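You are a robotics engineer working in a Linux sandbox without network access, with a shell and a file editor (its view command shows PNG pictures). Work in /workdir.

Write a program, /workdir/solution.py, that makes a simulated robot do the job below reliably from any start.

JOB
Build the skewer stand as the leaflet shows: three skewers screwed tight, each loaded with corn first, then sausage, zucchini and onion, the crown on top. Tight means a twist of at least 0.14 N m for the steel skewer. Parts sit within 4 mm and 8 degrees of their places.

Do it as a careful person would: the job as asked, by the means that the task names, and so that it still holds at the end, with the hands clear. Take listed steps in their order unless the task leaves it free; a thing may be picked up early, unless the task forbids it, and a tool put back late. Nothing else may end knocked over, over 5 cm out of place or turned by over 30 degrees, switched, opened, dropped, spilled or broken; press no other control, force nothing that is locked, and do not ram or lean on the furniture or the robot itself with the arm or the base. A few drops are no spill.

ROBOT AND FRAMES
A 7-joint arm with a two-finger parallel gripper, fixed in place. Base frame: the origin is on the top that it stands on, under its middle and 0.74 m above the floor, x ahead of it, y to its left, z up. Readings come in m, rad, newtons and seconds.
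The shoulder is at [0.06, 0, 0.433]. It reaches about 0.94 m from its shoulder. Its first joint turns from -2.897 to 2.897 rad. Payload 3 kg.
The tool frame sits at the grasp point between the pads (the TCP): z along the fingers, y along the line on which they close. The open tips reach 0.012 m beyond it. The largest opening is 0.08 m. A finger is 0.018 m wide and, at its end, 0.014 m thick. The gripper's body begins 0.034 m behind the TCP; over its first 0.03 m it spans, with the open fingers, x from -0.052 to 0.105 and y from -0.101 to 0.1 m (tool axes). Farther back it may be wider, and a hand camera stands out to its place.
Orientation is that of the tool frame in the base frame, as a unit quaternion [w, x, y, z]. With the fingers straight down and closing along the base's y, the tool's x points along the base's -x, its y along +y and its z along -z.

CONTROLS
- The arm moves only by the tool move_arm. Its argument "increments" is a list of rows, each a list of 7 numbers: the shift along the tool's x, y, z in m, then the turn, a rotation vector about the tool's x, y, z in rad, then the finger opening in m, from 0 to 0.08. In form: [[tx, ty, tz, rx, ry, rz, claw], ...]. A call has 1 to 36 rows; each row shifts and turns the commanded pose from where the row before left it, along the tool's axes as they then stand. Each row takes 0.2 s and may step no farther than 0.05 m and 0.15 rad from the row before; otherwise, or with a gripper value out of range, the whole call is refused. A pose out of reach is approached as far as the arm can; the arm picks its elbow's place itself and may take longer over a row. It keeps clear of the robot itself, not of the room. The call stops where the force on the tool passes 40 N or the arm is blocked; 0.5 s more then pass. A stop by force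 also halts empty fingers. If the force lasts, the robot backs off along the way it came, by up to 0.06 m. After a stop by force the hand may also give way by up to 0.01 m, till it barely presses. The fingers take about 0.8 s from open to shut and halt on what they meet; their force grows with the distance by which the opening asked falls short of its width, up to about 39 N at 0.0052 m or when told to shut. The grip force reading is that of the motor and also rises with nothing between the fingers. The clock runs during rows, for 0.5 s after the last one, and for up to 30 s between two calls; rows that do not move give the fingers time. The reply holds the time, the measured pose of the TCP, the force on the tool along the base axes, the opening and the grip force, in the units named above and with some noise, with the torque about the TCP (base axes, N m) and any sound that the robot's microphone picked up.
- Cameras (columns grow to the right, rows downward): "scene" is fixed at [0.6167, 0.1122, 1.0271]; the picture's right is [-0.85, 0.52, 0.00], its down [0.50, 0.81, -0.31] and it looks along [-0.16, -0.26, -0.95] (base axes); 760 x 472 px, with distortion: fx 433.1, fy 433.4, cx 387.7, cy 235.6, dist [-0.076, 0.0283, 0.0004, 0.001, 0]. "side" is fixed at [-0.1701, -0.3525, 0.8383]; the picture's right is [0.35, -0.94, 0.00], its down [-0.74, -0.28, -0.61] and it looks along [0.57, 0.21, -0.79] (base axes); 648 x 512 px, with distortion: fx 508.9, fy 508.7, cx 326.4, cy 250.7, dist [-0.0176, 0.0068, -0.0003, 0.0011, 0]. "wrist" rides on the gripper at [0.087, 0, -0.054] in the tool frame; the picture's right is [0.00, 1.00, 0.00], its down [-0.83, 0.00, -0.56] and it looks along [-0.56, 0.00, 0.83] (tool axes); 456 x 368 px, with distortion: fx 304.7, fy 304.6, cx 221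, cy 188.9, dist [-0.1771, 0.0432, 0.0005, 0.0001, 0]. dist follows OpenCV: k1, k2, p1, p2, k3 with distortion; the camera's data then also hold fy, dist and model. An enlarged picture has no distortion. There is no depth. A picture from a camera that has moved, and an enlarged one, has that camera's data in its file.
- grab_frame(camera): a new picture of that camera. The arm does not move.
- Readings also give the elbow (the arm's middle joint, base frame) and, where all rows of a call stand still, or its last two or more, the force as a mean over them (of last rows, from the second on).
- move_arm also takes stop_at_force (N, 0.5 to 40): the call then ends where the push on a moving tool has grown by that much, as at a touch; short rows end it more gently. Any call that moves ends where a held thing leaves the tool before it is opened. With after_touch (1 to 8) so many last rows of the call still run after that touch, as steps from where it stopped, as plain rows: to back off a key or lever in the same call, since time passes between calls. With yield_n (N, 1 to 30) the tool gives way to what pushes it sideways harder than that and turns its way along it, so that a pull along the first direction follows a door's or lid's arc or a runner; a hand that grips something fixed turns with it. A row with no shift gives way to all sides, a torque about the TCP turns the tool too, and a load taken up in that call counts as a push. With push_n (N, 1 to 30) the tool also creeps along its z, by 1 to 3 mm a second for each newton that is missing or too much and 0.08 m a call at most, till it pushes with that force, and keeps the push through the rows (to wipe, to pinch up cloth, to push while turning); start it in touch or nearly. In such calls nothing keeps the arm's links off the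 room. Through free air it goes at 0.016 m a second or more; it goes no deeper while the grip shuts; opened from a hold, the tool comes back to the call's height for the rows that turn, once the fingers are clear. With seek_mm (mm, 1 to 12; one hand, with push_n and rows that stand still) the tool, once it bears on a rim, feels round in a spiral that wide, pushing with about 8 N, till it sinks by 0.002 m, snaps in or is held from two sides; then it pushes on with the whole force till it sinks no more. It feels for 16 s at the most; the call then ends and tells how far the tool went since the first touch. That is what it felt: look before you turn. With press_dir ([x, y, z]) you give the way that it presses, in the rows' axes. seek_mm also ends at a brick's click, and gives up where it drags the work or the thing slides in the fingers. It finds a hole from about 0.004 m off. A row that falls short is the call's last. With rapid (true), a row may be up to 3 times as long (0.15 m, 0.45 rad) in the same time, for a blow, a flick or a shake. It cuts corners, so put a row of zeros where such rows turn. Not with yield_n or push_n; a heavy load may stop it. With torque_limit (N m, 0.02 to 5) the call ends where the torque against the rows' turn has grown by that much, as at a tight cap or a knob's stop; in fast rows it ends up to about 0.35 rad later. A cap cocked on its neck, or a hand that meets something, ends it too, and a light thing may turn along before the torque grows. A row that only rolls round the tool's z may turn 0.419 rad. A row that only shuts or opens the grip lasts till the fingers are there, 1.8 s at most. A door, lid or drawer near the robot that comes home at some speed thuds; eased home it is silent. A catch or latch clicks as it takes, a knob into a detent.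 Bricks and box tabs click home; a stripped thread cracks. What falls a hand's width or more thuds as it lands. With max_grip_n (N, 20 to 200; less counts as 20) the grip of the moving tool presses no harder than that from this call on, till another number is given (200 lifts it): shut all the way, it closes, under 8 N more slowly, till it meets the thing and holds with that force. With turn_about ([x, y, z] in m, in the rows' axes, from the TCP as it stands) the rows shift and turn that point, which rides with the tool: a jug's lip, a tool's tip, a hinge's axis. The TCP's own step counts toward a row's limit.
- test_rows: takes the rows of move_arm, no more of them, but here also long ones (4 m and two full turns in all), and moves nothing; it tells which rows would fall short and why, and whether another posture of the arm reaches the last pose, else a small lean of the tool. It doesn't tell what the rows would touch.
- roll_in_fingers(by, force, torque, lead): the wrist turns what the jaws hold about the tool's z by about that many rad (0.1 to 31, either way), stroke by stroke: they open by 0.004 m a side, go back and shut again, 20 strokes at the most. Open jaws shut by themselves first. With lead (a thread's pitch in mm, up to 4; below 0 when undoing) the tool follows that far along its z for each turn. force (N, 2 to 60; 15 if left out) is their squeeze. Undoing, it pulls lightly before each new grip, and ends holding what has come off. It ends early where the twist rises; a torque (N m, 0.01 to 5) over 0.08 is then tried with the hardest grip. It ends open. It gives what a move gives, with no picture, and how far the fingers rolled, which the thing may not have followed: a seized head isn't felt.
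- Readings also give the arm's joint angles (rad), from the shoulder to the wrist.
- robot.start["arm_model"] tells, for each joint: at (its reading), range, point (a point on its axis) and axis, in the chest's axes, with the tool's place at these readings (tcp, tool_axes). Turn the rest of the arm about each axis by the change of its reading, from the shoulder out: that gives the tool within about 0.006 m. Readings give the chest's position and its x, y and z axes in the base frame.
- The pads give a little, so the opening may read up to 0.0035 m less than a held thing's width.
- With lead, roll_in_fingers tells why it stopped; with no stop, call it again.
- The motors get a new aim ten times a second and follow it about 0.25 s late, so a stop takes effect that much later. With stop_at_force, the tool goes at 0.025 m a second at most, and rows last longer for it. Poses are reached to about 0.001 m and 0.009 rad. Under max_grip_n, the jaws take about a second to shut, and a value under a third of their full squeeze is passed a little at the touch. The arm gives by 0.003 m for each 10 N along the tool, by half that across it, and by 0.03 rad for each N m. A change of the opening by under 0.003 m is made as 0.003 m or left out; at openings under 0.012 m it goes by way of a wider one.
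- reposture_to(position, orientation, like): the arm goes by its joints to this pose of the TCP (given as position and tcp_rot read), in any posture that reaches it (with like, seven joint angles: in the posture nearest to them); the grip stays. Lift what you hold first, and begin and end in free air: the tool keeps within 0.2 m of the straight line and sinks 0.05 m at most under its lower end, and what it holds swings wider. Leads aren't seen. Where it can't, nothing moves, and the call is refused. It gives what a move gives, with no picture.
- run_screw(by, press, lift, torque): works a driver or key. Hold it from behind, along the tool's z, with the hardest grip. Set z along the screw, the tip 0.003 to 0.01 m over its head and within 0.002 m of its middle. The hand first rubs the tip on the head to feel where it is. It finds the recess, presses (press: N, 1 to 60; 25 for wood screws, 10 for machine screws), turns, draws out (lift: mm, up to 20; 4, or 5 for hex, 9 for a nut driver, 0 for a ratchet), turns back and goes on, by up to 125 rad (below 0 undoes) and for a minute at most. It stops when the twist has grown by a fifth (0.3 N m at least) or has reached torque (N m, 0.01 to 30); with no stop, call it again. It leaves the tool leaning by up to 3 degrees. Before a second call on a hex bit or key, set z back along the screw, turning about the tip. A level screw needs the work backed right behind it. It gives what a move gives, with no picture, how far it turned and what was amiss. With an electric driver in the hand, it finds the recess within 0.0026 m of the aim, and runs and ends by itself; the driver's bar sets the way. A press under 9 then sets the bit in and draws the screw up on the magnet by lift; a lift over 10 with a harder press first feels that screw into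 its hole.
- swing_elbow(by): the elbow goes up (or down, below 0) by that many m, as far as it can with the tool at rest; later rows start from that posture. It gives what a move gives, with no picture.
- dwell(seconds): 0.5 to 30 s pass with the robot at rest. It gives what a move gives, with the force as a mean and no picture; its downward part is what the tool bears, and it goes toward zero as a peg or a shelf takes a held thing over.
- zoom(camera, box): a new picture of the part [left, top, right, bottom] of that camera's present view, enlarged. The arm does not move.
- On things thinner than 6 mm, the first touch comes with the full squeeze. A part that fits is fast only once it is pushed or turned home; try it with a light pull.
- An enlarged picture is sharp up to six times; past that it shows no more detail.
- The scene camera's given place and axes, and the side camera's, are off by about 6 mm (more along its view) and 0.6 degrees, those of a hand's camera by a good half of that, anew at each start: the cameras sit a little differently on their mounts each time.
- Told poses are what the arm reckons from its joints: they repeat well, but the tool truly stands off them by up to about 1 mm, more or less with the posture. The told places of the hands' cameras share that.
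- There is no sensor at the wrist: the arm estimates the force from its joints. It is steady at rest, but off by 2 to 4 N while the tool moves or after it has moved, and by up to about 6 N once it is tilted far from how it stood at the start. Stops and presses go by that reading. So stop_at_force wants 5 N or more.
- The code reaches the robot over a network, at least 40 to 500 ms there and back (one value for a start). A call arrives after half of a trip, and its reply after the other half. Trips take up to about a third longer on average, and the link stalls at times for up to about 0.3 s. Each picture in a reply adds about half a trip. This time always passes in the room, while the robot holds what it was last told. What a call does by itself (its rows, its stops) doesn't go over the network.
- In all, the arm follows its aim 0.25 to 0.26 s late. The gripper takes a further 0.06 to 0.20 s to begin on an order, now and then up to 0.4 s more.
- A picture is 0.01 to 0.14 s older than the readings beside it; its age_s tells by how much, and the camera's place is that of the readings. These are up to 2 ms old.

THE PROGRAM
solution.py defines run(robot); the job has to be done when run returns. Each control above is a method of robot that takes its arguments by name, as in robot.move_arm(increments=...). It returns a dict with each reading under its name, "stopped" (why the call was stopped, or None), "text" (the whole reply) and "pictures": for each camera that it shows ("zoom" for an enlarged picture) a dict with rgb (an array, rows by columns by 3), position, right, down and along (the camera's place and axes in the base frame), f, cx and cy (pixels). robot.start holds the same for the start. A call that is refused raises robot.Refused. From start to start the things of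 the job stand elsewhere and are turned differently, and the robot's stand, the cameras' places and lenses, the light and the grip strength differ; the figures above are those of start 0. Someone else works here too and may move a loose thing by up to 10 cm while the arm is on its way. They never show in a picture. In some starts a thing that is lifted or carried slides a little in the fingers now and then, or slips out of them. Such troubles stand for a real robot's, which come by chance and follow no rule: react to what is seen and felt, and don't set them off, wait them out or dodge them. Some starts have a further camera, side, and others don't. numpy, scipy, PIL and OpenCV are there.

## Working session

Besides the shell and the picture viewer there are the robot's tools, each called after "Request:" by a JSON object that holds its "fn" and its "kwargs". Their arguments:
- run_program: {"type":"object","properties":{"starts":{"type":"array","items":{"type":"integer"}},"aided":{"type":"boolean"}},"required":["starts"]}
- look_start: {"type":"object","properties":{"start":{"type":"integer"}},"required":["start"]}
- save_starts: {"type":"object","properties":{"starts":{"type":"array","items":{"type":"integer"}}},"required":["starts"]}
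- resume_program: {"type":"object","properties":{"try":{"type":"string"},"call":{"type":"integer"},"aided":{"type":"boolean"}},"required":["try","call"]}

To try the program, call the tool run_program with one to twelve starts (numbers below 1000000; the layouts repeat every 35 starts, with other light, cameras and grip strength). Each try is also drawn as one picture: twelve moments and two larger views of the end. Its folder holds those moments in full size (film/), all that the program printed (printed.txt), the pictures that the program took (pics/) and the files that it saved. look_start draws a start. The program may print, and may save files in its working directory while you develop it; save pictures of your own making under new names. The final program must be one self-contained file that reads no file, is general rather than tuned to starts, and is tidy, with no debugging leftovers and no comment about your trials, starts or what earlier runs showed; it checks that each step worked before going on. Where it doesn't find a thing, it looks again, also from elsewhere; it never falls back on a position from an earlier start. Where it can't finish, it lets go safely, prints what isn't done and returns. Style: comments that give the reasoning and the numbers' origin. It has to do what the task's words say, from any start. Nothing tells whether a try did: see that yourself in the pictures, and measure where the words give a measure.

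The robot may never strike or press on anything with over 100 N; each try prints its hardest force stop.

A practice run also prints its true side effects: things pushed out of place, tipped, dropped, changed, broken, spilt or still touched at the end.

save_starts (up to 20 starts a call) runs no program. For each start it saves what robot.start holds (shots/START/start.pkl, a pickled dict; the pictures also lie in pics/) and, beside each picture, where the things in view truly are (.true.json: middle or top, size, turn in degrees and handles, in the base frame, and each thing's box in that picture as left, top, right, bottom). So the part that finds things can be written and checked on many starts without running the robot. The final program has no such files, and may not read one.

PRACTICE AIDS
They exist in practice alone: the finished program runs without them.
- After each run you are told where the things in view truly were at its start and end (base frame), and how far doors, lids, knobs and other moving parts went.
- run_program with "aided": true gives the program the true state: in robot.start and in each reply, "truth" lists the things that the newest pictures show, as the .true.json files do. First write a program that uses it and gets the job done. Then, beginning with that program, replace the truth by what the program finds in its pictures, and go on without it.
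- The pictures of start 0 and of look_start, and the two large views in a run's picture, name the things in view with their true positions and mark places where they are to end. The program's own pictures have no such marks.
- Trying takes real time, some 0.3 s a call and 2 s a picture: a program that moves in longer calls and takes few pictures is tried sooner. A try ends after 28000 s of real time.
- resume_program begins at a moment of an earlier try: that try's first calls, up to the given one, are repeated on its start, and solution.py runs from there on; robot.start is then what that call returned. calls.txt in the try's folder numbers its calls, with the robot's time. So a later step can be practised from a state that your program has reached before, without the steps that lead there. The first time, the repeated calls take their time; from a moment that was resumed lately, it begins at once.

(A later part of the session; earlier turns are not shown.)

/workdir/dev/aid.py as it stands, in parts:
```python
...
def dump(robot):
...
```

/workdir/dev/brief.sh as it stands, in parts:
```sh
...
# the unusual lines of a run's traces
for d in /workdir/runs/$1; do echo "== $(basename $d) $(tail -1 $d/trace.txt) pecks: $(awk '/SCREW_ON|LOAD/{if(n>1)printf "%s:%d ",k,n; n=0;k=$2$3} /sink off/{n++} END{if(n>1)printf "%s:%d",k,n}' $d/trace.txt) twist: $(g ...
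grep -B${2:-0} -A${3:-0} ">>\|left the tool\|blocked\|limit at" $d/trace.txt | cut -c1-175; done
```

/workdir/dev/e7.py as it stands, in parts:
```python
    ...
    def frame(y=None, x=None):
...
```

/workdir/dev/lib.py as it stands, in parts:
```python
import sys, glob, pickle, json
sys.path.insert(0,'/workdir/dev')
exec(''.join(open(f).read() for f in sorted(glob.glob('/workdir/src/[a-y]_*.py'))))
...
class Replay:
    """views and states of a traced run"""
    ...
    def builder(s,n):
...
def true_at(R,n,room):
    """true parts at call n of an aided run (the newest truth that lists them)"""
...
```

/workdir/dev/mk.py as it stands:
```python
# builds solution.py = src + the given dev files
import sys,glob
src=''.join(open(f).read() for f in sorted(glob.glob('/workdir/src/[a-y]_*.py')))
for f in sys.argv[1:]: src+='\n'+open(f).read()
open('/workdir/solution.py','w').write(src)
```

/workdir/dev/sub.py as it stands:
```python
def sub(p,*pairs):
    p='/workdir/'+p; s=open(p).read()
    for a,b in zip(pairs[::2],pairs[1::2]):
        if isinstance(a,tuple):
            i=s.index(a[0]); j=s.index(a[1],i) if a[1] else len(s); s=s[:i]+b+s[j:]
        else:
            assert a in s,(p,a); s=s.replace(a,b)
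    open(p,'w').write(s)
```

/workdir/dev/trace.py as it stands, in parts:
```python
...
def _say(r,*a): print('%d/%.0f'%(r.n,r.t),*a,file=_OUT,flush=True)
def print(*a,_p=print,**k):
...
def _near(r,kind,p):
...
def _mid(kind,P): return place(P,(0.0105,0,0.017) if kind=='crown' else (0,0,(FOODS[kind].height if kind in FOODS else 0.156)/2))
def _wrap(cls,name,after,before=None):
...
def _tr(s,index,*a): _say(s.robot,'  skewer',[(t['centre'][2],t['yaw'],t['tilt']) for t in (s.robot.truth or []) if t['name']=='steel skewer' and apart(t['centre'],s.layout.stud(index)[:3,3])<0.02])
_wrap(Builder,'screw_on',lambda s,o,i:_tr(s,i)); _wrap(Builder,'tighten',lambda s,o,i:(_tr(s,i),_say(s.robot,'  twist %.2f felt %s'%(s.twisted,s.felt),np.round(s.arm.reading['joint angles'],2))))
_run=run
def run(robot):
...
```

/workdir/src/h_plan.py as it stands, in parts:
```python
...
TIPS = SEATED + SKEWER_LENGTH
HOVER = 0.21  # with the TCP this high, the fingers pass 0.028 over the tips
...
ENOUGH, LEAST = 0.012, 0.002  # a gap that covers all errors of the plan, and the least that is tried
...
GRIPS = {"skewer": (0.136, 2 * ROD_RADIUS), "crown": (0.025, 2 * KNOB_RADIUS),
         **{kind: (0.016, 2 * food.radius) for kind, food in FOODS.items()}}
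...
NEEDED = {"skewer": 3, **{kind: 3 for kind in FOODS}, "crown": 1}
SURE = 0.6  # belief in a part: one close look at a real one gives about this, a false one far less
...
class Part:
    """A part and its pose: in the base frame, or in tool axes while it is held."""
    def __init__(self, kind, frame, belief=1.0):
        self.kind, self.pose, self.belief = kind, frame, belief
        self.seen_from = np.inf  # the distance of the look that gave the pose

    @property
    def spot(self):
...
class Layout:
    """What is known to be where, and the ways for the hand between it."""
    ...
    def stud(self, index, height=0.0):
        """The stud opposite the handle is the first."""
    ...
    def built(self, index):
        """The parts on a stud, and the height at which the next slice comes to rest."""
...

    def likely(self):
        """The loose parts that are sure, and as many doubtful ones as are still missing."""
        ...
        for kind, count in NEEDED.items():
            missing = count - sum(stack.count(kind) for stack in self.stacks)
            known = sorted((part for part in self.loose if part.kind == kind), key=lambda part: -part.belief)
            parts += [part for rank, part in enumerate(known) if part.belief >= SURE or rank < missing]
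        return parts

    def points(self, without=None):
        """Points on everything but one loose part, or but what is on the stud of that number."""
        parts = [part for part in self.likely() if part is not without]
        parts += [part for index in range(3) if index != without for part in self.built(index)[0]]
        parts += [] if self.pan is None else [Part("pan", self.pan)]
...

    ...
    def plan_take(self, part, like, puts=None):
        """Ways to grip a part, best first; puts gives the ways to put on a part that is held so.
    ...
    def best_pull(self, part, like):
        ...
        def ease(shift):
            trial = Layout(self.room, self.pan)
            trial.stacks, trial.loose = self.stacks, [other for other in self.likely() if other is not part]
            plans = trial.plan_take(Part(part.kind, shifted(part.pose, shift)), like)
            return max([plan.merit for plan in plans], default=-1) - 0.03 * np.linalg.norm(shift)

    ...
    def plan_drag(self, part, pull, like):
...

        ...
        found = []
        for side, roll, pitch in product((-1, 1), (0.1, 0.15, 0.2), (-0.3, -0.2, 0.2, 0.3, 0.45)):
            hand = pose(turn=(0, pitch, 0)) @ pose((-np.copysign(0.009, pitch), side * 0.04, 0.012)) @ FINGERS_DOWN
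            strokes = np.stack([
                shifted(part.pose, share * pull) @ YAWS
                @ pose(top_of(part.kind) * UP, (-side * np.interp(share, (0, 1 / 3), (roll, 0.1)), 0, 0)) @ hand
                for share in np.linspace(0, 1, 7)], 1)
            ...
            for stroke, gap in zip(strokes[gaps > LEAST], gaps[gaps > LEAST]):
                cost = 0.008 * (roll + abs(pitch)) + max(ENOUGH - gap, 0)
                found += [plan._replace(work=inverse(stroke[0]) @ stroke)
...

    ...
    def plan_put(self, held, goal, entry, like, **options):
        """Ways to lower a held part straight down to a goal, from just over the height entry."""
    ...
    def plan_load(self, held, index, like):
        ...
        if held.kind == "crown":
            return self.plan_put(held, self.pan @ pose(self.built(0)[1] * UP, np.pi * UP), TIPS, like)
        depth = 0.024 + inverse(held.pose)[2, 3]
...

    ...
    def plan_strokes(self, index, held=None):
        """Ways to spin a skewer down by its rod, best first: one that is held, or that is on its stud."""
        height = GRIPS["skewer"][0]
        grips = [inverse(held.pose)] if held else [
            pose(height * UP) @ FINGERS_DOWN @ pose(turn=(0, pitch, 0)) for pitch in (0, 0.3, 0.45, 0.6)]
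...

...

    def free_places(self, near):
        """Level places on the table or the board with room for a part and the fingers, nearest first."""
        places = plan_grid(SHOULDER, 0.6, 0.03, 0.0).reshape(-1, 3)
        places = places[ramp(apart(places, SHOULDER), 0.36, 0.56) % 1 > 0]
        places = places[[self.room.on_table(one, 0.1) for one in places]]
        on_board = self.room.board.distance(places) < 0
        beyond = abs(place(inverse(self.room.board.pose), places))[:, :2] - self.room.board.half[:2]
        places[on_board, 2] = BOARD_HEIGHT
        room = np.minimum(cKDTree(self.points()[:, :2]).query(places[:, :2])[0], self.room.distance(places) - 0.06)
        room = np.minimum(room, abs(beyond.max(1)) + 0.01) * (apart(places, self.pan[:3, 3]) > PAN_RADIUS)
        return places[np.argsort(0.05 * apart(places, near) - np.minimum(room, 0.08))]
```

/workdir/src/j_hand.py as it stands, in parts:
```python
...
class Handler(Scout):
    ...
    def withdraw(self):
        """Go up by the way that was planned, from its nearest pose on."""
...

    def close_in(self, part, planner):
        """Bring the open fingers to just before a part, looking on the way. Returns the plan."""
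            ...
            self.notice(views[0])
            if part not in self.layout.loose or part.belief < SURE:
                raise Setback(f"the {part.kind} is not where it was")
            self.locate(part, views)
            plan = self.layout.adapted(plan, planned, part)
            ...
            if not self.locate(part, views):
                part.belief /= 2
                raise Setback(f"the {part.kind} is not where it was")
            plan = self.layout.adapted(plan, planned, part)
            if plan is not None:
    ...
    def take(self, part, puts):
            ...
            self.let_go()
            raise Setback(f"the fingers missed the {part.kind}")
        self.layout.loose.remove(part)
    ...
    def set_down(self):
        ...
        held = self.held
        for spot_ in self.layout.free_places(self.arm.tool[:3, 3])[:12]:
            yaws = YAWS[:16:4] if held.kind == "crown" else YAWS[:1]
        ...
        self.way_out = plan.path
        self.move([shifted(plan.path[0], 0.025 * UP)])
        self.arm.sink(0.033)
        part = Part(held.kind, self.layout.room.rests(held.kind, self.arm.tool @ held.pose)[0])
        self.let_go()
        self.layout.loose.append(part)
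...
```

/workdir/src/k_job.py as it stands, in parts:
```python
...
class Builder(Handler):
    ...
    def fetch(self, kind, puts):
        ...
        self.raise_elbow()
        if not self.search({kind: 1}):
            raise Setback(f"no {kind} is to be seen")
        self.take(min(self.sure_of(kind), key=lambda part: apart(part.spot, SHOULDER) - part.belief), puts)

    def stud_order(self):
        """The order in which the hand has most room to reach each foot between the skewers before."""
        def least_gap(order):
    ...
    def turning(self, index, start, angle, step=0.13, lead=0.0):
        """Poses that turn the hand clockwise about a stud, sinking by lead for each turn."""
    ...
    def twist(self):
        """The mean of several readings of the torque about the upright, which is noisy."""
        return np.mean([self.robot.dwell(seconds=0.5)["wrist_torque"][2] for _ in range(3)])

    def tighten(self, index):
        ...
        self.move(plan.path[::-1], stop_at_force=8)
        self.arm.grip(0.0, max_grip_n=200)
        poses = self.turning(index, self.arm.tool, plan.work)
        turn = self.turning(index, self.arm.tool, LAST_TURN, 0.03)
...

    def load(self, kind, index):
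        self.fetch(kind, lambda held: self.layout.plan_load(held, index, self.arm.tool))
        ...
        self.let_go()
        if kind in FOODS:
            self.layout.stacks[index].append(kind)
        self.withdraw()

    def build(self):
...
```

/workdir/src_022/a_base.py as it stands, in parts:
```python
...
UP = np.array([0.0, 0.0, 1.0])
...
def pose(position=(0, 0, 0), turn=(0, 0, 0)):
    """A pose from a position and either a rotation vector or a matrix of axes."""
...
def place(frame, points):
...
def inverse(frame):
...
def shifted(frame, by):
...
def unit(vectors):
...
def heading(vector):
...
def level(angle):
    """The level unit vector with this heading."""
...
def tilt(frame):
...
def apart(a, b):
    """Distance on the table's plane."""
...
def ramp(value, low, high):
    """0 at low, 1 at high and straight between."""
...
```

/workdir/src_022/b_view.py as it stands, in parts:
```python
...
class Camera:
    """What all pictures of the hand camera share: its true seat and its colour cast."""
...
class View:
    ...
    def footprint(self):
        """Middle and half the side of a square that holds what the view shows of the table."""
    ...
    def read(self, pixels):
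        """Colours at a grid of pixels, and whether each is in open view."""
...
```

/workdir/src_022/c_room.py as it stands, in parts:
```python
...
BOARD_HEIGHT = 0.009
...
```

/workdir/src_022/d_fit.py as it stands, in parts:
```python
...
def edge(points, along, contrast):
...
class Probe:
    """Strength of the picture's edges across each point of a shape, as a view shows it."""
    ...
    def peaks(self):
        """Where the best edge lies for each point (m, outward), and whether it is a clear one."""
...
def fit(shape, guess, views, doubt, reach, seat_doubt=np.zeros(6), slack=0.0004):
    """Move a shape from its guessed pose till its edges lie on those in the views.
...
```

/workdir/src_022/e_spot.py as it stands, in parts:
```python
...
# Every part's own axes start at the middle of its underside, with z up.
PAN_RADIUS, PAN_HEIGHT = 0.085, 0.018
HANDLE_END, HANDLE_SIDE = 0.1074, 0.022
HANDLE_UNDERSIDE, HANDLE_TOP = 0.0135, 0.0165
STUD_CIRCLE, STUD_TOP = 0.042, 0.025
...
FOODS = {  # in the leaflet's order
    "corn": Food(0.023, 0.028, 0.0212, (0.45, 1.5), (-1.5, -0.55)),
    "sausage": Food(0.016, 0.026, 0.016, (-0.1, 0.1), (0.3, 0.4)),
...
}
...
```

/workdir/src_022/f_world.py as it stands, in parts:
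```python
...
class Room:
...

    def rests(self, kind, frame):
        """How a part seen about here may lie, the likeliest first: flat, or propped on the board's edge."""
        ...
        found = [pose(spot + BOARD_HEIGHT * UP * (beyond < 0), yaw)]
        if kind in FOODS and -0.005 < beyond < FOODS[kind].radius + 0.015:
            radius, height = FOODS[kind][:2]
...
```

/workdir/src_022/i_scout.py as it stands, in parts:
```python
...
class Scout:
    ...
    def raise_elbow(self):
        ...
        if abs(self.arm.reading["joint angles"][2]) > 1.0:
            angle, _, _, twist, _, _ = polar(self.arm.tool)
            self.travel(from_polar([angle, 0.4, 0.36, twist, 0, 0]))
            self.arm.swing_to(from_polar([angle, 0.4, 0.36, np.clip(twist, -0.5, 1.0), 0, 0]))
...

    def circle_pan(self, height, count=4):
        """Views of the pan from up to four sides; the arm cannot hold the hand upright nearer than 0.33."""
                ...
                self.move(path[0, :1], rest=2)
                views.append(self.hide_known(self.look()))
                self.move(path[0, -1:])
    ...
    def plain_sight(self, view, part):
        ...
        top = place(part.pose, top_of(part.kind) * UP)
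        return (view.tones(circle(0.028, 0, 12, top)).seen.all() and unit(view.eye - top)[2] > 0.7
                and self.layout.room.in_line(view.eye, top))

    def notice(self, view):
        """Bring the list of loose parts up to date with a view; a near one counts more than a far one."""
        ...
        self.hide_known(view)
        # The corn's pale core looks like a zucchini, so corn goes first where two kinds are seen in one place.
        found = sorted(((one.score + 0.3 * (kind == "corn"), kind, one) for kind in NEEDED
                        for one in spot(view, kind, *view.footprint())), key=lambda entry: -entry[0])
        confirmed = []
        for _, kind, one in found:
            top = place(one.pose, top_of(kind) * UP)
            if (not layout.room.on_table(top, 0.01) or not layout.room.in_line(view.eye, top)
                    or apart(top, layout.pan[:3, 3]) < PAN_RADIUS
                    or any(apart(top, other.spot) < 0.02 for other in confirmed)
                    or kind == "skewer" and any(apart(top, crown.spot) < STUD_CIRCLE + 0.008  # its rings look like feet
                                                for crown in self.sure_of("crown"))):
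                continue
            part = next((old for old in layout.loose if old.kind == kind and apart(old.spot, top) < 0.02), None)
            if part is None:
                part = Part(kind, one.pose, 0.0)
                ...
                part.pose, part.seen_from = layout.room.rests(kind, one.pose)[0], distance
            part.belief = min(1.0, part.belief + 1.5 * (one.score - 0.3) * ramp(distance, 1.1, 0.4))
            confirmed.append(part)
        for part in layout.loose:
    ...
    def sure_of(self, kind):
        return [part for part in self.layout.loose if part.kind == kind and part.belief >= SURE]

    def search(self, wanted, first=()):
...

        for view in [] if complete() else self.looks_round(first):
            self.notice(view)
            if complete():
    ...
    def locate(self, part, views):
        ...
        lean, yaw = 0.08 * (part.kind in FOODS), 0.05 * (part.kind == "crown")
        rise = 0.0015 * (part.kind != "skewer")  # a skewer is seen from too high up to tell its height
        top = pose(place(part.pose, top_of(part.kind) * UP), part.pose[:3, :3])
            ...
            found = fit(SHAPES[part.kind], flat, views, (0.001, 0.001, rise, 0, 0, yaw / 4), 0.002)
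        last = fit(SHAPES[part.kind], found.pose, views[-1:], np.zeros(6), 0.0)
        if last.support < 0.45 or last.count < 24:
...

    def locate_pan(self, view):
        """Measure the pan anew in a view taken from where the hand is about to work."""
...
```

```bash
cd /workdir; cat > /tmp/e.py <<'EOF'
import sys; sys.path.insert(0,'/workdir/dev')
from sub import sub
sub('src/h_plan.py',
'''        self.seen_from = np.inf  # the distance of the look that gave the pose
''','''        self.seen_from = np.inf  # the distance of the look that gave the pose
        self.misses = 0  # how often the hand has come for it in vain
''',
'''            missing = count - sum(stack.count(kind) for stack in self.stacks)
            known = sorted((part for part in self.loose if part.kind == kind), key=lambda part: -part.belief)
            parts += [part for rank, part in enumerate(known) if part.belief >= SURE or rank < missing]
''','''            missing = count - sum(stack.count(kind) for stack in self.stacks)
            known = sorted((part for part in self.loose if part.kind == kind), key=lambda part: -part.belief)
            parts += [part for rank, part in enumerate(known) if rank < missing or missing and part.belief >= SURE]
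''',
'''        parts = [part for part in self.likely() if part is not without]
''','''        parts = self.likely()
        if isinstance(without, Part):  # whatever else is thought to be in its very place is a mistake
            parts = [part for part in parts if apart(part.spot, without.spot) > 0.02]
''',
'''            trial = Layout(self.room, self.pan)
            trial.stacks, trial.loose = self.stacks, [other for other in self.likely() if other is not part]
            plans = trial.plan_take(Part(part.kind, shifted(part.pose, shift)), like)
''','''            moved, trial = Part(part.kind, shifted(part.pose, shift)), Layout(self.room, self.pan)
            trial.stacks, trial.loose = self.stacks, [moved if other is part else other for other in self.loose]
            plans = trial.plan_take(moved, like)
''',
'''        for side, roll, pitch in product((-1, 1), (0.1, 0.15, 0.2), (-0.3, -0.2, 0.2, 0.3, 0.45)):
''','''        for side, roll, pitch in product((-1, 1), (0.1, 0.15, 0.2), (-0.3, -0.2, -0.14, 0.14, 0.2, 0.3)):
''',
'@ pose(top_of(part.kind) * UP, (-side','@ pose((top_of(part.kind) - 0.001) * UP, (-side',
'cost = 0.008 * (roll + abs(pitch)) + max(ENOUGH - gap, 0)','cost = 0.008 * (roll + abs(abs(pitch) - 0.2)) + max(ENOUGH - gap, 0)',
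'''        height = GRIPS["skewer"][0]
        grips =''','''        if held and tilt(held.pose) < np.pi - 0.65:
            return []  # the fingers would hide its foot from the camera
        height = GRIPS["skewer"][0]
        grips =''',
'''    def free_places(self, near):
        """Level places on the table or the board with room for a part and the fingers, nearest first."""
''','''    def free_places(self, kind, near):
        """Level places with room for a part and the fingers, nearest first. Steel shows only on wood."""
''',
'''        places[on_board, 2] = BOARD_HEIGHT
''','''        places[on_board, 2] = BOARD_HEIGHT
        beyond[on_board] *= kind in FOODS
''')
sub('src/i_scout.py',
'''        angle, _, _, twist, _, _ = polar(self.arm.tool)
        self.move(arc(self.arm.tool, from_polar([angle, 0.36''','''        self.camera = Camera(self.robot.start)
        angle, _, _, twist, _, _ = polar(self.arm.tool)
        self.move(arc(self.arm.tool, from_polar([angle, 0.36''',
'unit(view.eye - top)[2] > 0.7','unit(view.eye - top) @ part.pose[:3, 2] > 0.75',
('        # The corn\'s pale core','            if part is None:'),
'''        # The corn's pale core looks like a zucchini, so corn goes first where two kinds are seen in one place.
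        found = sorted(((one.score + (kind == "corn"), kind, one) for kind in NEEDED
                        for one in spot(view, kind, *view.footprint())), key=lambda entry: -entry[0])
        confirmed = []
        for _, kind, one in found:
            top = place(one.pose, top_of(kind) * UP)
            if not self.plausible(view, kind, top) or any(apart(top, other.spot) < 0.02 for other in confirmed):
                continue
            there = [old for old in layout.loose if apart(old.spot, top) < 0.02]
            if kind == "zucchini" and any(old.kind == "corn" for old in there):
                confirmed += [old for old in there if old.kind == "corn"]
                continue
            part = next((old for old in there if old.kind == kind), None)
''',
'''            part.belief = min(1.0, part.belief + 1.5 * (one.score - 0.3) * ramp(distance, 1.1, 0.4))
''','''            gain = 1.5 * (one.score - 0.3) * ramp(distance, 1.1, 0.4)
            for other in {part, *there}:
                other.belief = min(1.0, other.belief + (gain if other is part else -gain))
''',
'''    def notice(self, view):''','''    def plausible(self, view, kind, top):
        """Whether a loose part can be where a view shows the like of its top."""
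        room = self.layout.room
        if kind == "skewer":  # the crown's rings and the board's corners look like a foot
            if (any(apart(top, crown.spot) < STUD_CIRCLE + 0.008 for crown in self.sure_of("crown"))
                    or room.board.distance(top * [1, 1, 0]) < 0.005):
                return False
        return room.on_table(top, 0.01) and room.in_line(view.eye, top) and apart(top, self.layout.pan[:3, 3]) > PAN_RADIUS

    def notice(self, view):''',
'if part.kind == kind and part.belief >= SURE]','if part.kind == kind and part.belief >= SURE and part.misses < 2]',
'''        for view in [] if complete() else self.looks_round(first):
''','''        doubtful = [part.spot for part in self.layout.likely() if part.kind in wanted and part.belief < SURE]
        for view in [] if complete() else self.looks_round([*first, *doubtful]):
''',
('        rise = 0.0015 * (part.kind','        last = fit('),
'''        rise = 0.002 * (part.kind in FOODS)
        top = pose(place(part.pose, top_of(part.kind) * UP), part.pose[:3, :3])
        guesses = self.layout.room.rests(part.kind, top) + [part.pose]
        found = max((fit(SHAPES[part.kind], guess, views, (0.003, 0.003, rise, lean, lean, yaw), 0.01)
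                     for guess in guesses), key=lambda one: one.support)
        if tilt(found.pose) < 0.07:
            flat = self.layout.room.flat(found.pose)
            found = fit(SHAPES[part.kind], flat, views, (0.0015, 0.0015, 0, 0, 0, yaw / 4), 0.003)
''',
'''    def locate_pan(self, view):''','''    def in_place(self, part):
        """Whether a part on the stand is seen within 0.004 of its place, from here or from another side."""
        def seen(view):
            found = fit(SHAPES[part.kind], part.pose, [view], (0.0006, 0.0006, 0.004, 0.02, 0.02, 0), 0.004)
            self.checked = (found.support, found.count, (found.pose - part.pose)[:3, 3])
            return found.support > 0.5 and found.count >= 24 and abs(found.pose - part.pose)[2, 3] < 0.004
        return seen(self.look()) or any(map(seen, self.circle_pan(HOVER + 0.03, hidden=False)))

    def locate_pan(self, view):''',
'def circle_pan(self, height, count=4):','def circle_pan(self, height, count=4, hidden=True):',
'views.append(self.hide_known(self.look()))','views.append(self.hide_known(self.look()) if hidden else self.look())')
sub('src/f_world.py',
('    def rests(self','        if kind in FOODS and -0.005'),
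'''    def past_board(self, points):
        """How far points lie beyond the board's edge, seen from above; below 0 on the board."""
        return (abs(place(inverse(self.board.pose), points)) - self.board.half)[..., :2].max(-1)

    def flat(self, frame):
        """A part's pose, laid flat on the table or the board."""
        height = BOARD_HEIGHT * (self.past_board(frame[:3, 3]) < 0)
        return pose((*frame[:2, 3], height), heading(frame[:3, 0]) * UP)

    def rests(self, kind, frame):
        """How a part seen about here may lie, the likeliest first: flat, or propped on the board's edge."""
        spot, found = frame[:3, 3] * [1, 1, 0], [self.flat(frame)]
        local, half, beyond = place(inverse(self.board.pose), spot) * [1, 1, 0], self.board.half, self.past_board(spot)
''')
sub('src/h_plan.py',
('        on_board = self.room.board.distance(places)','        return places[np.argsort'),
'''        beyond = self.room.past_board(places)
        places[beyond < 0, 2] = BOARD_HEIGHT
        room = np.minimum(cKDTree(self.points()[:, :2]).query(places[:, :2])[0], self.room.distance(places) - 0.06)
        room = np.minimum(room, (abs(beyond) if kind in FOODS else beyond) + 0.01)
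        room[apart(places, self.pan[:3, 3]) < PAN_RADIUS] = 0
''')
sub('src/j_hand.py',
'''            if part not in self.layout.loose or part.belief < SURE:
                raise Setback(f"the {part.kind} is not where it was")
''','''            if part not in self.layout.loose or part.belief < SURE:
                raise self.in_vain(part, plan, "is not where it was")
''',
'''                part.belief /= 2
                raise Setback(f"the {part.kind} is not where it was")
''','''                raise self.in_vain(part, plan, "does not look as it should")
''',
'''    def close_in(self''','''    def in_vain(self, part, plan, why):
        """Note a failed try, so that the next goes for another part or comes from another side."""
        part.misses += 1
        self.layout.bumps.append(plan.path[0])
        return Setback(f"the {part.kind} {why}")

    def close_in(self''',
'raise Setback(f"the fingers missed the {part.kind}")','raise self.in_vain(part, plan, "is not between the fingers")',
'self.layout.free_places(self.arm.tool[:3, 3])','self.layout.free_places(held.kind, self.arm.tool[:3, 3])',
'''        self.move([shifted(plan.path[0], 0.025 * UP)])
        self.arm.sink(0.033)
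        part = Part(held.kind, self.layout.room.rests(held.kind, self.arm.tool @ held.pose)[0])
''','''        self.move([shifted(plan.path[0], 0.02 * UP)])
        self.arm.sink(0.028, gently=0.028)
        part = Part(held.kind, self.layout.room.flat(self.arm.tool @ held.pose))
''')
sub('src/k_job.py',
'''        if not self.search({kind: 1}):
            raise Setback(f"no {kind} is to be seen")
        self.take(min(self.sure_of(kind), key=lambda part: apart(part.spot, SHOULDER) - part.belief), puts)
''','''        self.search({kind: 1})
        parts = [part for part in self.layout.loose if part.kind == kind]
        if not parts:
            raise Setback(f"no {kind} is to be seen")
        self.take(min(parts, key=lambda part: apart(part.spot, SHOULDER) - 2 * part.belief + 0.3 * part.misses), puts)
''',
('        self.arm.grip(0.0, max_grip_n=200)\n        poses','    def load('),
'''        start, self.twisted = self.arm.tool, []
        for _ in range(3):
            self.arm.grip(0.0, max_grip_n=200)
            shut = self.twist()
            self.move(self.turning(index, start, plan.work, 0.03))
            moved, held = self.arm.reading["wrist_torque"][2], self.twist()
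            self.arm.grip(plan.opening)
            self.twisted.append((shut, moved, held, self.twist()))
            self.move([start])
        self.withdraw()

''',
'''        if kind in FOODS:
            self.layout.stacks[index].append(kind)
        self.withdraw()
''','''        part = Part(kind, self.layout.stud(index, self.layout.built(index)[1]) if kind in FOODS else self.layout.crown())
        if kind in FOODS:
            self.layout.stacks[index].append(kind)
        self.withdraw()
        self.arm.grip(0.08)
        self.in_place(part)
''',
'for _ in range(3)])','for _ in range(2)])')
sub('src/h_plan.py','self.plan_put(held, self.pan @ pose(self.built(0)[1] * UP, np.pi * UP), TIPS, like)','self.plan_put(held, self.crown(), TIPS, like)',
'''    def likely(self):''','''    def crown(self):
        """The crown's place, on top of the stacks."""
        return self.pan @ pose(self.built(0)[1] * UP, np.pi * UP)

    def likely(self):''')
sub('dev/trace.py',"_say(s.robot,'  twist %.2f felt %s'%(s.twisted,s.felt),np.round(s.arm.reading['joint angles'],2))","_say(s.robot,'  twist',' | '.join('%.2f %.2f %.2f %.2f'%t for t in s.twisted))",
"_run=run","""_wrap(Scout,'in_place',lambda s,o,part:_say(s.robot,'  in_place',o,'s%.2f n%d'%s.checked[:2],(s.checked[2]*1e3).round(1),_near(s.robot,part.kind,_mid(part.kind,part.pose))))
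_wrap(Layout,'best_pull',lambda s,o,part,like:print('pull',part.kind,o))
_run=run""")
EOF
python3 /tmp/e.py; python3 - <<'EOF'
s=open('/workdir/dev/brief.sh').read()
import re
s=s.replace(""" twist: $(grep -o 'twist -\\?[0-9]\\.[0-9]* felt [A-Za-z0-9.]*' $d/trace.txt | cut -c7- | tr '\\n' ';')""","").replace('limit at"','limit at\\|in_place False\\|crack"')
open('/workdir/dev/brief.sh','w').write(s); print(s)
EOF
python3 dev/mk.py dev/trace.py; cd dev; cat > t45.py <<'EOF'
# locate errors against the truth, replayed
from lib import *
import collections
E=collections.defaultdict(list)
for run in sys.argv[1:]:
    R=Replay(run); lines=[l for l in open(R.dir+'/trace.txt') if 'locate 2' in l]
    for l in lines:
        n=int(l.split('/')[0]); kind=l.split()[3]; b=R.builder(n); ks=[k for k,*_ in R.views if k<=n][-2:]
        V=[R.view(k,b) for k in ks]; xyz=np.array(l[l.index('[')+1:l.index(']')].split(),float)
        P=[p for p in b.layout.loose if p.kind==kind and apart(p.spot,xyz)<0.02]; T=[p for p in true_at(R,n,b.layout.room) if p.kind==kind and apart(p.spot,xyz)<0.02]
        if not P or not T or tilt(T[0].pose)>0.05: continue
        ok=b.locate(P[0],V); x=V[1].tool[:3,0]*[1,1,0]
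        E[kind].append((ok,(T[0].spot-P[0].spot)@unit(x)*1e3,(T[0].spot-xyz)@unit(x)*1e3,(T[0].spot-P[0].spot)[2]*1e3))
for k,v in E.items(): v=np.array(v); print(k,len(v),'ok',v[:,0].mean(),'x err new %.2f+-%.2f old %.2f+-%.2f'%(v[:,1].mean(),v[:,1].std(),v[:,2].mean(),v[:,2].std()),'z',abs(v[:,3]).max())
EOF
export OMP_NUM_THREADS=1; (python3 t45.py 022_start0 022_start3 022_start4 022_start5 > /tmp/a.txt & python3 t45.py 022_start7 022_start8 022_start10 022_start2 > /tmp/b.txt; wait); cat /tmp/a.txt /tmp/b.txt; python3 t41.py 14
```

```text
#!/bin/bash
# the unusual lines of a run's traces
for d in /workdir/runs/$1; do echo "== $(basename $d) $(tail -1 $d/trace.txt) pecks: $(awk '/SCREW_ON|LOAD/{if(n>1)printf "%s:%d ",k,n; n=0;k=$2$3} /sink off/{n++} END{if(n>1)printf "%s:%d",k,n}' $d/trace.txt)"
grep -B${2:-0} -A${3:-0} ">>\|left the tool\|blocked\|limit at\|in_place False\|crack" $d/trace.txt | cut -c1-175; done

skewer 9 ok 1.0 x err new -0.73+-0.32 old -0.80+-0.57 z 0.0
corn 12 ok 1.0 x err new -0.96+-0.43 old -0.60+-0.63 z 0.0
sausage 13 ok 1.0 x err new -0.82+-0.60 old 0.27+-0.42 z 0.0
zucchini 14 ok 1.0 x err new -0.84+-0.56 old 0.30+-0.58 z 1.734723475976807e-15
onion 11 ok 0.9090909090909091 x err new -0.94+-0.48 old 0.10+-0.60 z 0.20409057619952026
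crown 4 ok 1.0 x err new -0.14+-0.50 old -0.22+-0.44 z 0.0
skewer 8 ok 1.0 x err new -0.69+-0.43 old -0.78+-0.67 z 0.0
corn 13 ok 1.0 x err new -0.86+-0.60 old -0.24+-0.80 z 0.0
sausage 14 ok 1.0 x err new -0.47+-0.62 old 0.71+-0.68 z 0.0
zucchini 9 ok 1.0 x err new -0.49+-0.88 old 0.59+-1.02 z 1.734723475976807e-15
onion 11 ok 1.0 x err new -0.66+-0.44 old 0.78+-0.55 z 1.734723475976807e-15
crown 3 ok 1.0 x err new -0.45+-0.17 old -0.90+-0.29 z 0.0
14 onion (0.089,0.189) [] pull [ 0.087 -0.024] drag g6 lean 0.24 tw 193 then 13 13+1s
```

```bash
cd /workdir/dev; ./brief.sh '02[012]_*' | grep "==" | cut -c1-200; cat > t46.py <<'EOF'
from lib import *
rows=[]
for run in sys.argv[1:]:
    R=Replay(run); lines=[l for l in open(R.dir+'/trace.txt') if 'locate 2' in l]
    for l in lines:
        n=int(l.split('/')[0]); kind=l.split()[3]; b=R.builder(n); ks=[k for k,*_ in R.views if k<=n][-2:]
        V=[R.view(k,b) for k in ks]; xyz=np.array(l[l.index('[')+1:l.index(']')].split(),float)
        P=[p for p in b.layout.loose if p.kind==kind and apart(p.spot,xyz)<0.02]; T=[p for p in true_at(R,n,b.layout.room) if p.kind==kind and apart(p.spot,xyz)<0.02]
        if not P or not T or tilt(T[0].pose)>0.05: continue
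        ok=b.locate(P[0],V); e=(T[0].spot-P[0].spot)*1e3; x=unit(V[1].tool[:3,0]*[1,1,0]); r=level(bearing(P[0].spot))
        # each view alone, z fixed; and both with z free
        one=[(T[0].spot-fit(SHAPES[kind],P[0].pose,[v],(0.002,0.002,0,0,0,0),0.003).pose[:3,3])@x*1e3 for v in V]
        fr=(T[0].spot-fit(SHAPES[kind],P[0].pose,V,(0.002,0.002,0.003,0,0,0),0.003).pose[:3,3])*1e3
        rows.append((run,kind,e,x,r,apart(P[0].spot,SHOULDER),one,fr@x,fr[2],T[0].spot[2]))
pickle.dump(rows,open(f'/tmp/{sys.argv[1]}.pkl','wb'))
EOF
export OMP_NUM_THREADS=1; (python3 t46.py 022_start0 022_start3 022_start4 022_start5  & python3 t46.py 022_start7 022_start8 022_start10 022_start2 ; wait); python3 - <<'EOF'
from lib import *
rows=pickle.load(open('/tmp/022_start0.pkl','rb'))+pickle.load(open('/tmp/022_start7.pkl','rb'))
A=np.vstack([np.c_[x[:2],np.cross(UP,x)[:2],r[:2],np.cross(UP,r)[:2]] for _,_,e,x,r,*_ in rows]); y=np.concatenate([e[:2] for _,_,e,*_ in rows])
c,res,*_=np.linalg.lstsq(A,y,rcond=None); print('tool x, tool y, radial, tangential',c,np.sqrt(np.diag(np.linalg.inv(A.T@A))*res/len(y)),np.sqrt(res/len(y)))
for k in NEEDED:
    v=np.array([(*r[6],r[7],r[8]) for r in rows if r[1]==k]); print(k,len(v),'far, near, free x, free z',v.mean(0).round(2),v.std(0).round(2))
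for run in sorted({r[0] for r in rows}):
    v=np.array([(*r[6],r[7],r[8]) for r in rows if r[0]==run and r[1] in FOODS]); print(run,len(v),v.mean(0).round(2),v.std(0).round(2))
EOF
```

```text
== 020_start0 120/291 END real 214 cpu 16 pecks: SCREW_ON2:2
== 020_start2 532/1354 END real 865 cpu 72 pecks: LOADcorn:2 
== 020_start3 297/688 END real 460 cpu 33 pecks: 
== 020_start5 401/809 END real 634 cpu 34 pecks: SCREW_ON2:2 SCREW_ON0:8 SCREW_ON1:4 
== 021_start5  pecks: 
== 022_start0 492/913 END real 784 cpu 50 pecks: SCREW_ON0:2 
== 022_start10 468/881 END real 791 cpu 37 pecks: SCREW_ON2:2 LOADzucchini:3 
== 022_start2 383/837 END real 698 cpu 64 pecks: 
== 022_start3 478/930 END real 799 cpu 42 pecks: 
== 022_start4 547/1129 END real 925 cpu 55 pecks: 
== 022_start5 489/971 END real 812 cpu 52 pecks: SCREW_ON2:7 SCREW_ON1:2 
== 022_start7 481/943 END real 794 cpu 36 pecks: 
== 022_start8 558/1092 END real 937 cpu 41 pecks: SCREW_ON2:2 LOADcorn:4 LOADzucchini:2 LOADzucchini:3 
tool x, tool y, radial, tangential [-0.7044  0.0598  0.0093  0.1409] [0.0643 0.0643 0.0643 0.0643] [0.5586]
skewer 17 far, near, free x, free z [-0.67 -0.74 -0.49  0.85] [0.36 0.39 0.57 1.08]
corn 25 far, near, free x, free z [-0.41 -1.16 -0.44  0.6 ] [0.52 0.53 0.6  0.7 ]
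sausage 27 far, near, free x, free z [-0.17 -0.89  0.35  1.52] [0.58 0.7  0.62 0.6 ]
zucchini 23 far, near, free x, free z [-0.11 -0.95  0.34  1.61] [0.67 0.68 0.78 0.64]
onion 22 far, near, free x, free z [-0.27 -1.16  0.32  1.74] [0.52 0.59 0.54 0.54]
crown 7 far, near, free x, free z [-0.19 -0.28 -0.28  0.25] [0.42 0.43 0.48 0.24]
022_start0 13 [-0.37 -1.21  0.01  1.63] [0.47 0.49 0.5  0.62]
022_start10 13 [-0.24 -1.06  0.26  1.52] [0.41 0.36 0.47 0.58]
022_start2 6 [ 0.1  -1.02  0.38  1.57] [0.49 0.35 0.86 0.81]
022_start3 12 [-0.1  -0.71  0.29  1.02] [0.25 0.3  0.45 0.53]
022_start4 14 [-0.65 -1.57 -0.19  1.36] [0.6  0.63 0.64 1.03]
022_start5 11 [-0.13 -0.99  0.    1.3 ] [0.39 0.46 0.65 0.97]
022_start7 13 [-0.24 -1.07  0.14  1.41] [0.54 0.6  0.67 0.66]
022_start8 15 [-0.07 -0.64  0.31  1.13] [0.89 0.92 1.12 0.63]tail: cannot open '/workdir/runs/021_start5/trace.txt' for reading: No such file or directory
awk: fatal: cannot open file `/workdir/runs/021_start5/trace.txt' for reading: No such file or directory
grep: /workdir/runs/021_start5/trace.txt: No such file or directory
```

```bash
cd /workdir/dev; cat > t47.py <<'EOF'
import lib
from lib import *
for run in sys.argv[1:]:
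    R=Replay(run); n0=int(open(R.dir+'/trace.txt').read().split('surveyed')[0].split('\n')[-1].split('/')[0]); b=R.builder(n0); b.camera.doubt=0.005
    V=[R.view(k,b) for k,*_ in R.views if k<=n0]; pan=b.layout.pan; e0=b.camera.error
    V=[v for v in V if apart(v.tool[:3,3],pan[:3,3])<0.07 and tilt(v.tool)>3.1 and v.tool[2,3]<0.22]
    out=[]
    for dz,dr in ((0,0),(0.001,0),(0.002,0),(0.001,0.0003),(0.001,-0.0003)):
        lib.PAN_HEIGHT=0.018+dz; lib.HANDLE_TOP=0.0165+dz; lib.HANDLE_UNDERSIDE=0.0135+dz; lib.PAN_RADIUS=0.085+dr; b.camera.error=e0; b.layout.pan=pan
        b.fit_pan(V,SEAT_DOUBT); res=[]
        for v in V:
            p=Probe(v,pan_shape,b.layout.pan,0.001); o,c=p.peaks(); E=pan_shape(place(inverse(b.layout.pan),v.eye))[p.use]; res.append(np.c_[o,c,E[:,2],np.full(len(o),v.tool[2,3])])
        r=np.vstack(res); r=r[r[:,1]>0.5]
        g=lambda m:np.median(r[m,0])*1e3
        d=(inverse(e0)@b.camera.error); up=(V[0].pose[:3,:3]@d[:3,3])[2]
        out.append('up %.1f rms %.2f top %.2f/%.2f bot %.2f/%.2f'%(up*1e3,np.sqrt(np.mean(np.minimum(r[:,0]**2,0.0006**2)))*1e3,g((r[:,2]>0.0175)&(r[:,3]<0.15)),g((r[:,2]>0.0175)&(r[:,3]>0.15)),g((r[:,2]==0)&(r[:,3]<0.15)),g((r[:,2]==0)&(r[:,3]>0.15))))
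    print(run,len(V),*out,sep='\n   ')
EOF
export OMP_NUM_THREADS=1; python3 t47.py 022_start0 022_start3 022_start4 022_start8 2>/dev/null
```

```text
022_start0
   8
   up -0.0 rms 0.20 top 0.04/-0.06 bot nan/nan
   up 1.0 rms 0.20 top 0.04/-0.06 bot nan/nan
   up 2.0 rms 0.20 top 0.04/-0.05 bot nan/nan
   up 1.3 rms 0.24 top 0.07/-0.15 bot nan/nan
   up 0.6 rms 0.19 top 0.01/0.02 bot nan/nan
022_start3
   8
   up -0.0 rms 0.19 top 0.04/-0.05 bot nan/nan
   up 1.0 rms 0.19 top 0.05/-0.04 bot nan/nan
   up 2.0 rms 0.19 top 0.03/-0.03 bot nan/nan
   up 1.4 rms 0.22 top 0.07/-0.12 bot nan/nan
   up 0.6 rms 0.17 top -0.00/0.04 bot nan/nan
022_start4
   8
   up -0.0 rms 0.22 top 0.04/-0.09 bot nan/nan
   up 1.0 rms 0.22 top 0.04/-0.09 bot nan/nan
   up 2.0 rms 0.22 top 0.04/-0.09 bot nan/nan
   up 1.4 rms 0.26 top 0.06/-0.15 bot nan/nan
   up 0.5 rms 0.21 top 0.01/0.00 bot nan/nan
022_start8
   8
   up -0.0 rms 0.23 top 0.04/-0.08 bot nan/nan
   up 1.0 rms 0.23 top 0.04/-0.08 bot nan/nan
   up 2.0 rms 0.23 top 0.04/-0.08 bot nan/nan
   up 1.4 rms 0.26 top 0.07/-0.18 bot nan/nan
   up 0.6 rms 0.21 top -0.00/0.00 bot nan/nan
```

```bash
cd /workdir; python3 - <<'EOF'
import sys; sys.path.insert(0,'/workdir/dev')
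from sub import sub
sub('src/e_spot.py','PAN_RADIUS, PAN_HEIGHT = 0.085, 0.018','PAN_RADIUS, PAN_HEIGHT = 0.0848, 0.0195','HANDLE_UNDERSIDE, HANDLE_TOP = 0.0135, 0.0165','HANDLE_UNDERSIDE, HANDLE_TOP = 0.015, 0.018')
sub('dev/t46.py',"    for l in lines:\n","""    n0=int(open(R.dir+'/trace.txt').read().split('surveyed')[0].split('\\n')[-1].split('/')[0]); b0=R.builder(n0); b0.camera.doubt=0.005
    V=[R.view(k,b0) for k,*_ in R.views if k<=n0]; V=[v for v in V if apart(v.tool[:3,3],b0.layout.pan[:3,3])<0.07 and tilt(v.tool)>3.1 and v.tool[2,3]<0.22]; b0.fit_pan(V,SEAT_DOUBT)
    for l in lines:
""","b=R.builder(n); ks","b=R.builder(n); b.camera.error=b0.camera.error; ks")
EOF
cd dev; cat > t48.py <<'EOF'
from lib import *
rows=pickle.load(open('/tmp/022_start0.pkl','rb'))+pickle.load(open('/tmp/022_start7.pkl','rb'))
A=np.vstack([np.c_[x[:2],np.cross(UP,x)[:2],r[:2],np.cross(UP,r)[:2]] for _,_,e,x,r,*_ in rows]); y=np.concatenate([e[:2] for _,_,e,*_ in rows])
c,res,*_=np.linalg.lstsq(A,y,rcond=None); print('tool x, tool y, radial, tangential',c,np.sqrt(res/len(y)))
for k in NEEDED:
    v=np.array([(r[2]@r[3],*r[6],r[7],r[8]) for r in rows if r[1]==k]); print(k,len(v),'both, far, near, free x, free z',v.mean(0).round(2),v.std(0).round(2))
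EOF
export OMP_NUM_THREADS=1; (python3 t46.py 022_start0 022_start3 022_start4 022_start5  & python3 t46.py 022_start7 022_start8 022_start10 022_start2 ; wait); python3 t48.py
```

```text
tool x, tool y, radial, tangential [0.2784 0.0625 0.0649 0.1604] [0.5716]
skewer 17 both, far, near, free x, free z [-0.07 -0.07 -0.05 -0.05  0.15] [0.39 0.38 0.41 0.59 1.09]
corn 25 both, far, near, free x, free z [ 0.16  0.25  0.14 -0.08 -0.43] [0.52 0.53 0.56 0.51 0.58]
sausage 27 both, far, near, free x, free z [0.39 0.43 0.35 0.64 0.53] [0.66 0.58 0.71 0.69 0.71]
zucchini 23 both, far, near, free x, free z [0.3  0.42 0.31 0.6  0.54] [0.76 0.71 0.8  0.72 0.65]
onion 22 both, far, near, free x, free z [0.16 0.28 0.02 0.53 0.64] [0.5  0.49 0.53 0.53 0.54]
crown 7 both, far, near, free x, free z [ 0.5   0.38  0.67  0.33 -0.59] [0.42 0.44 0.5  0.33 0.34]
```

```bash
cd /workdir; sed -i 's/0.0848, 0.0195/0.0848, 0.0193/' src/e_spot.py; python3 dev/mk.py dev/trace.py
```

```text
(no output)
```

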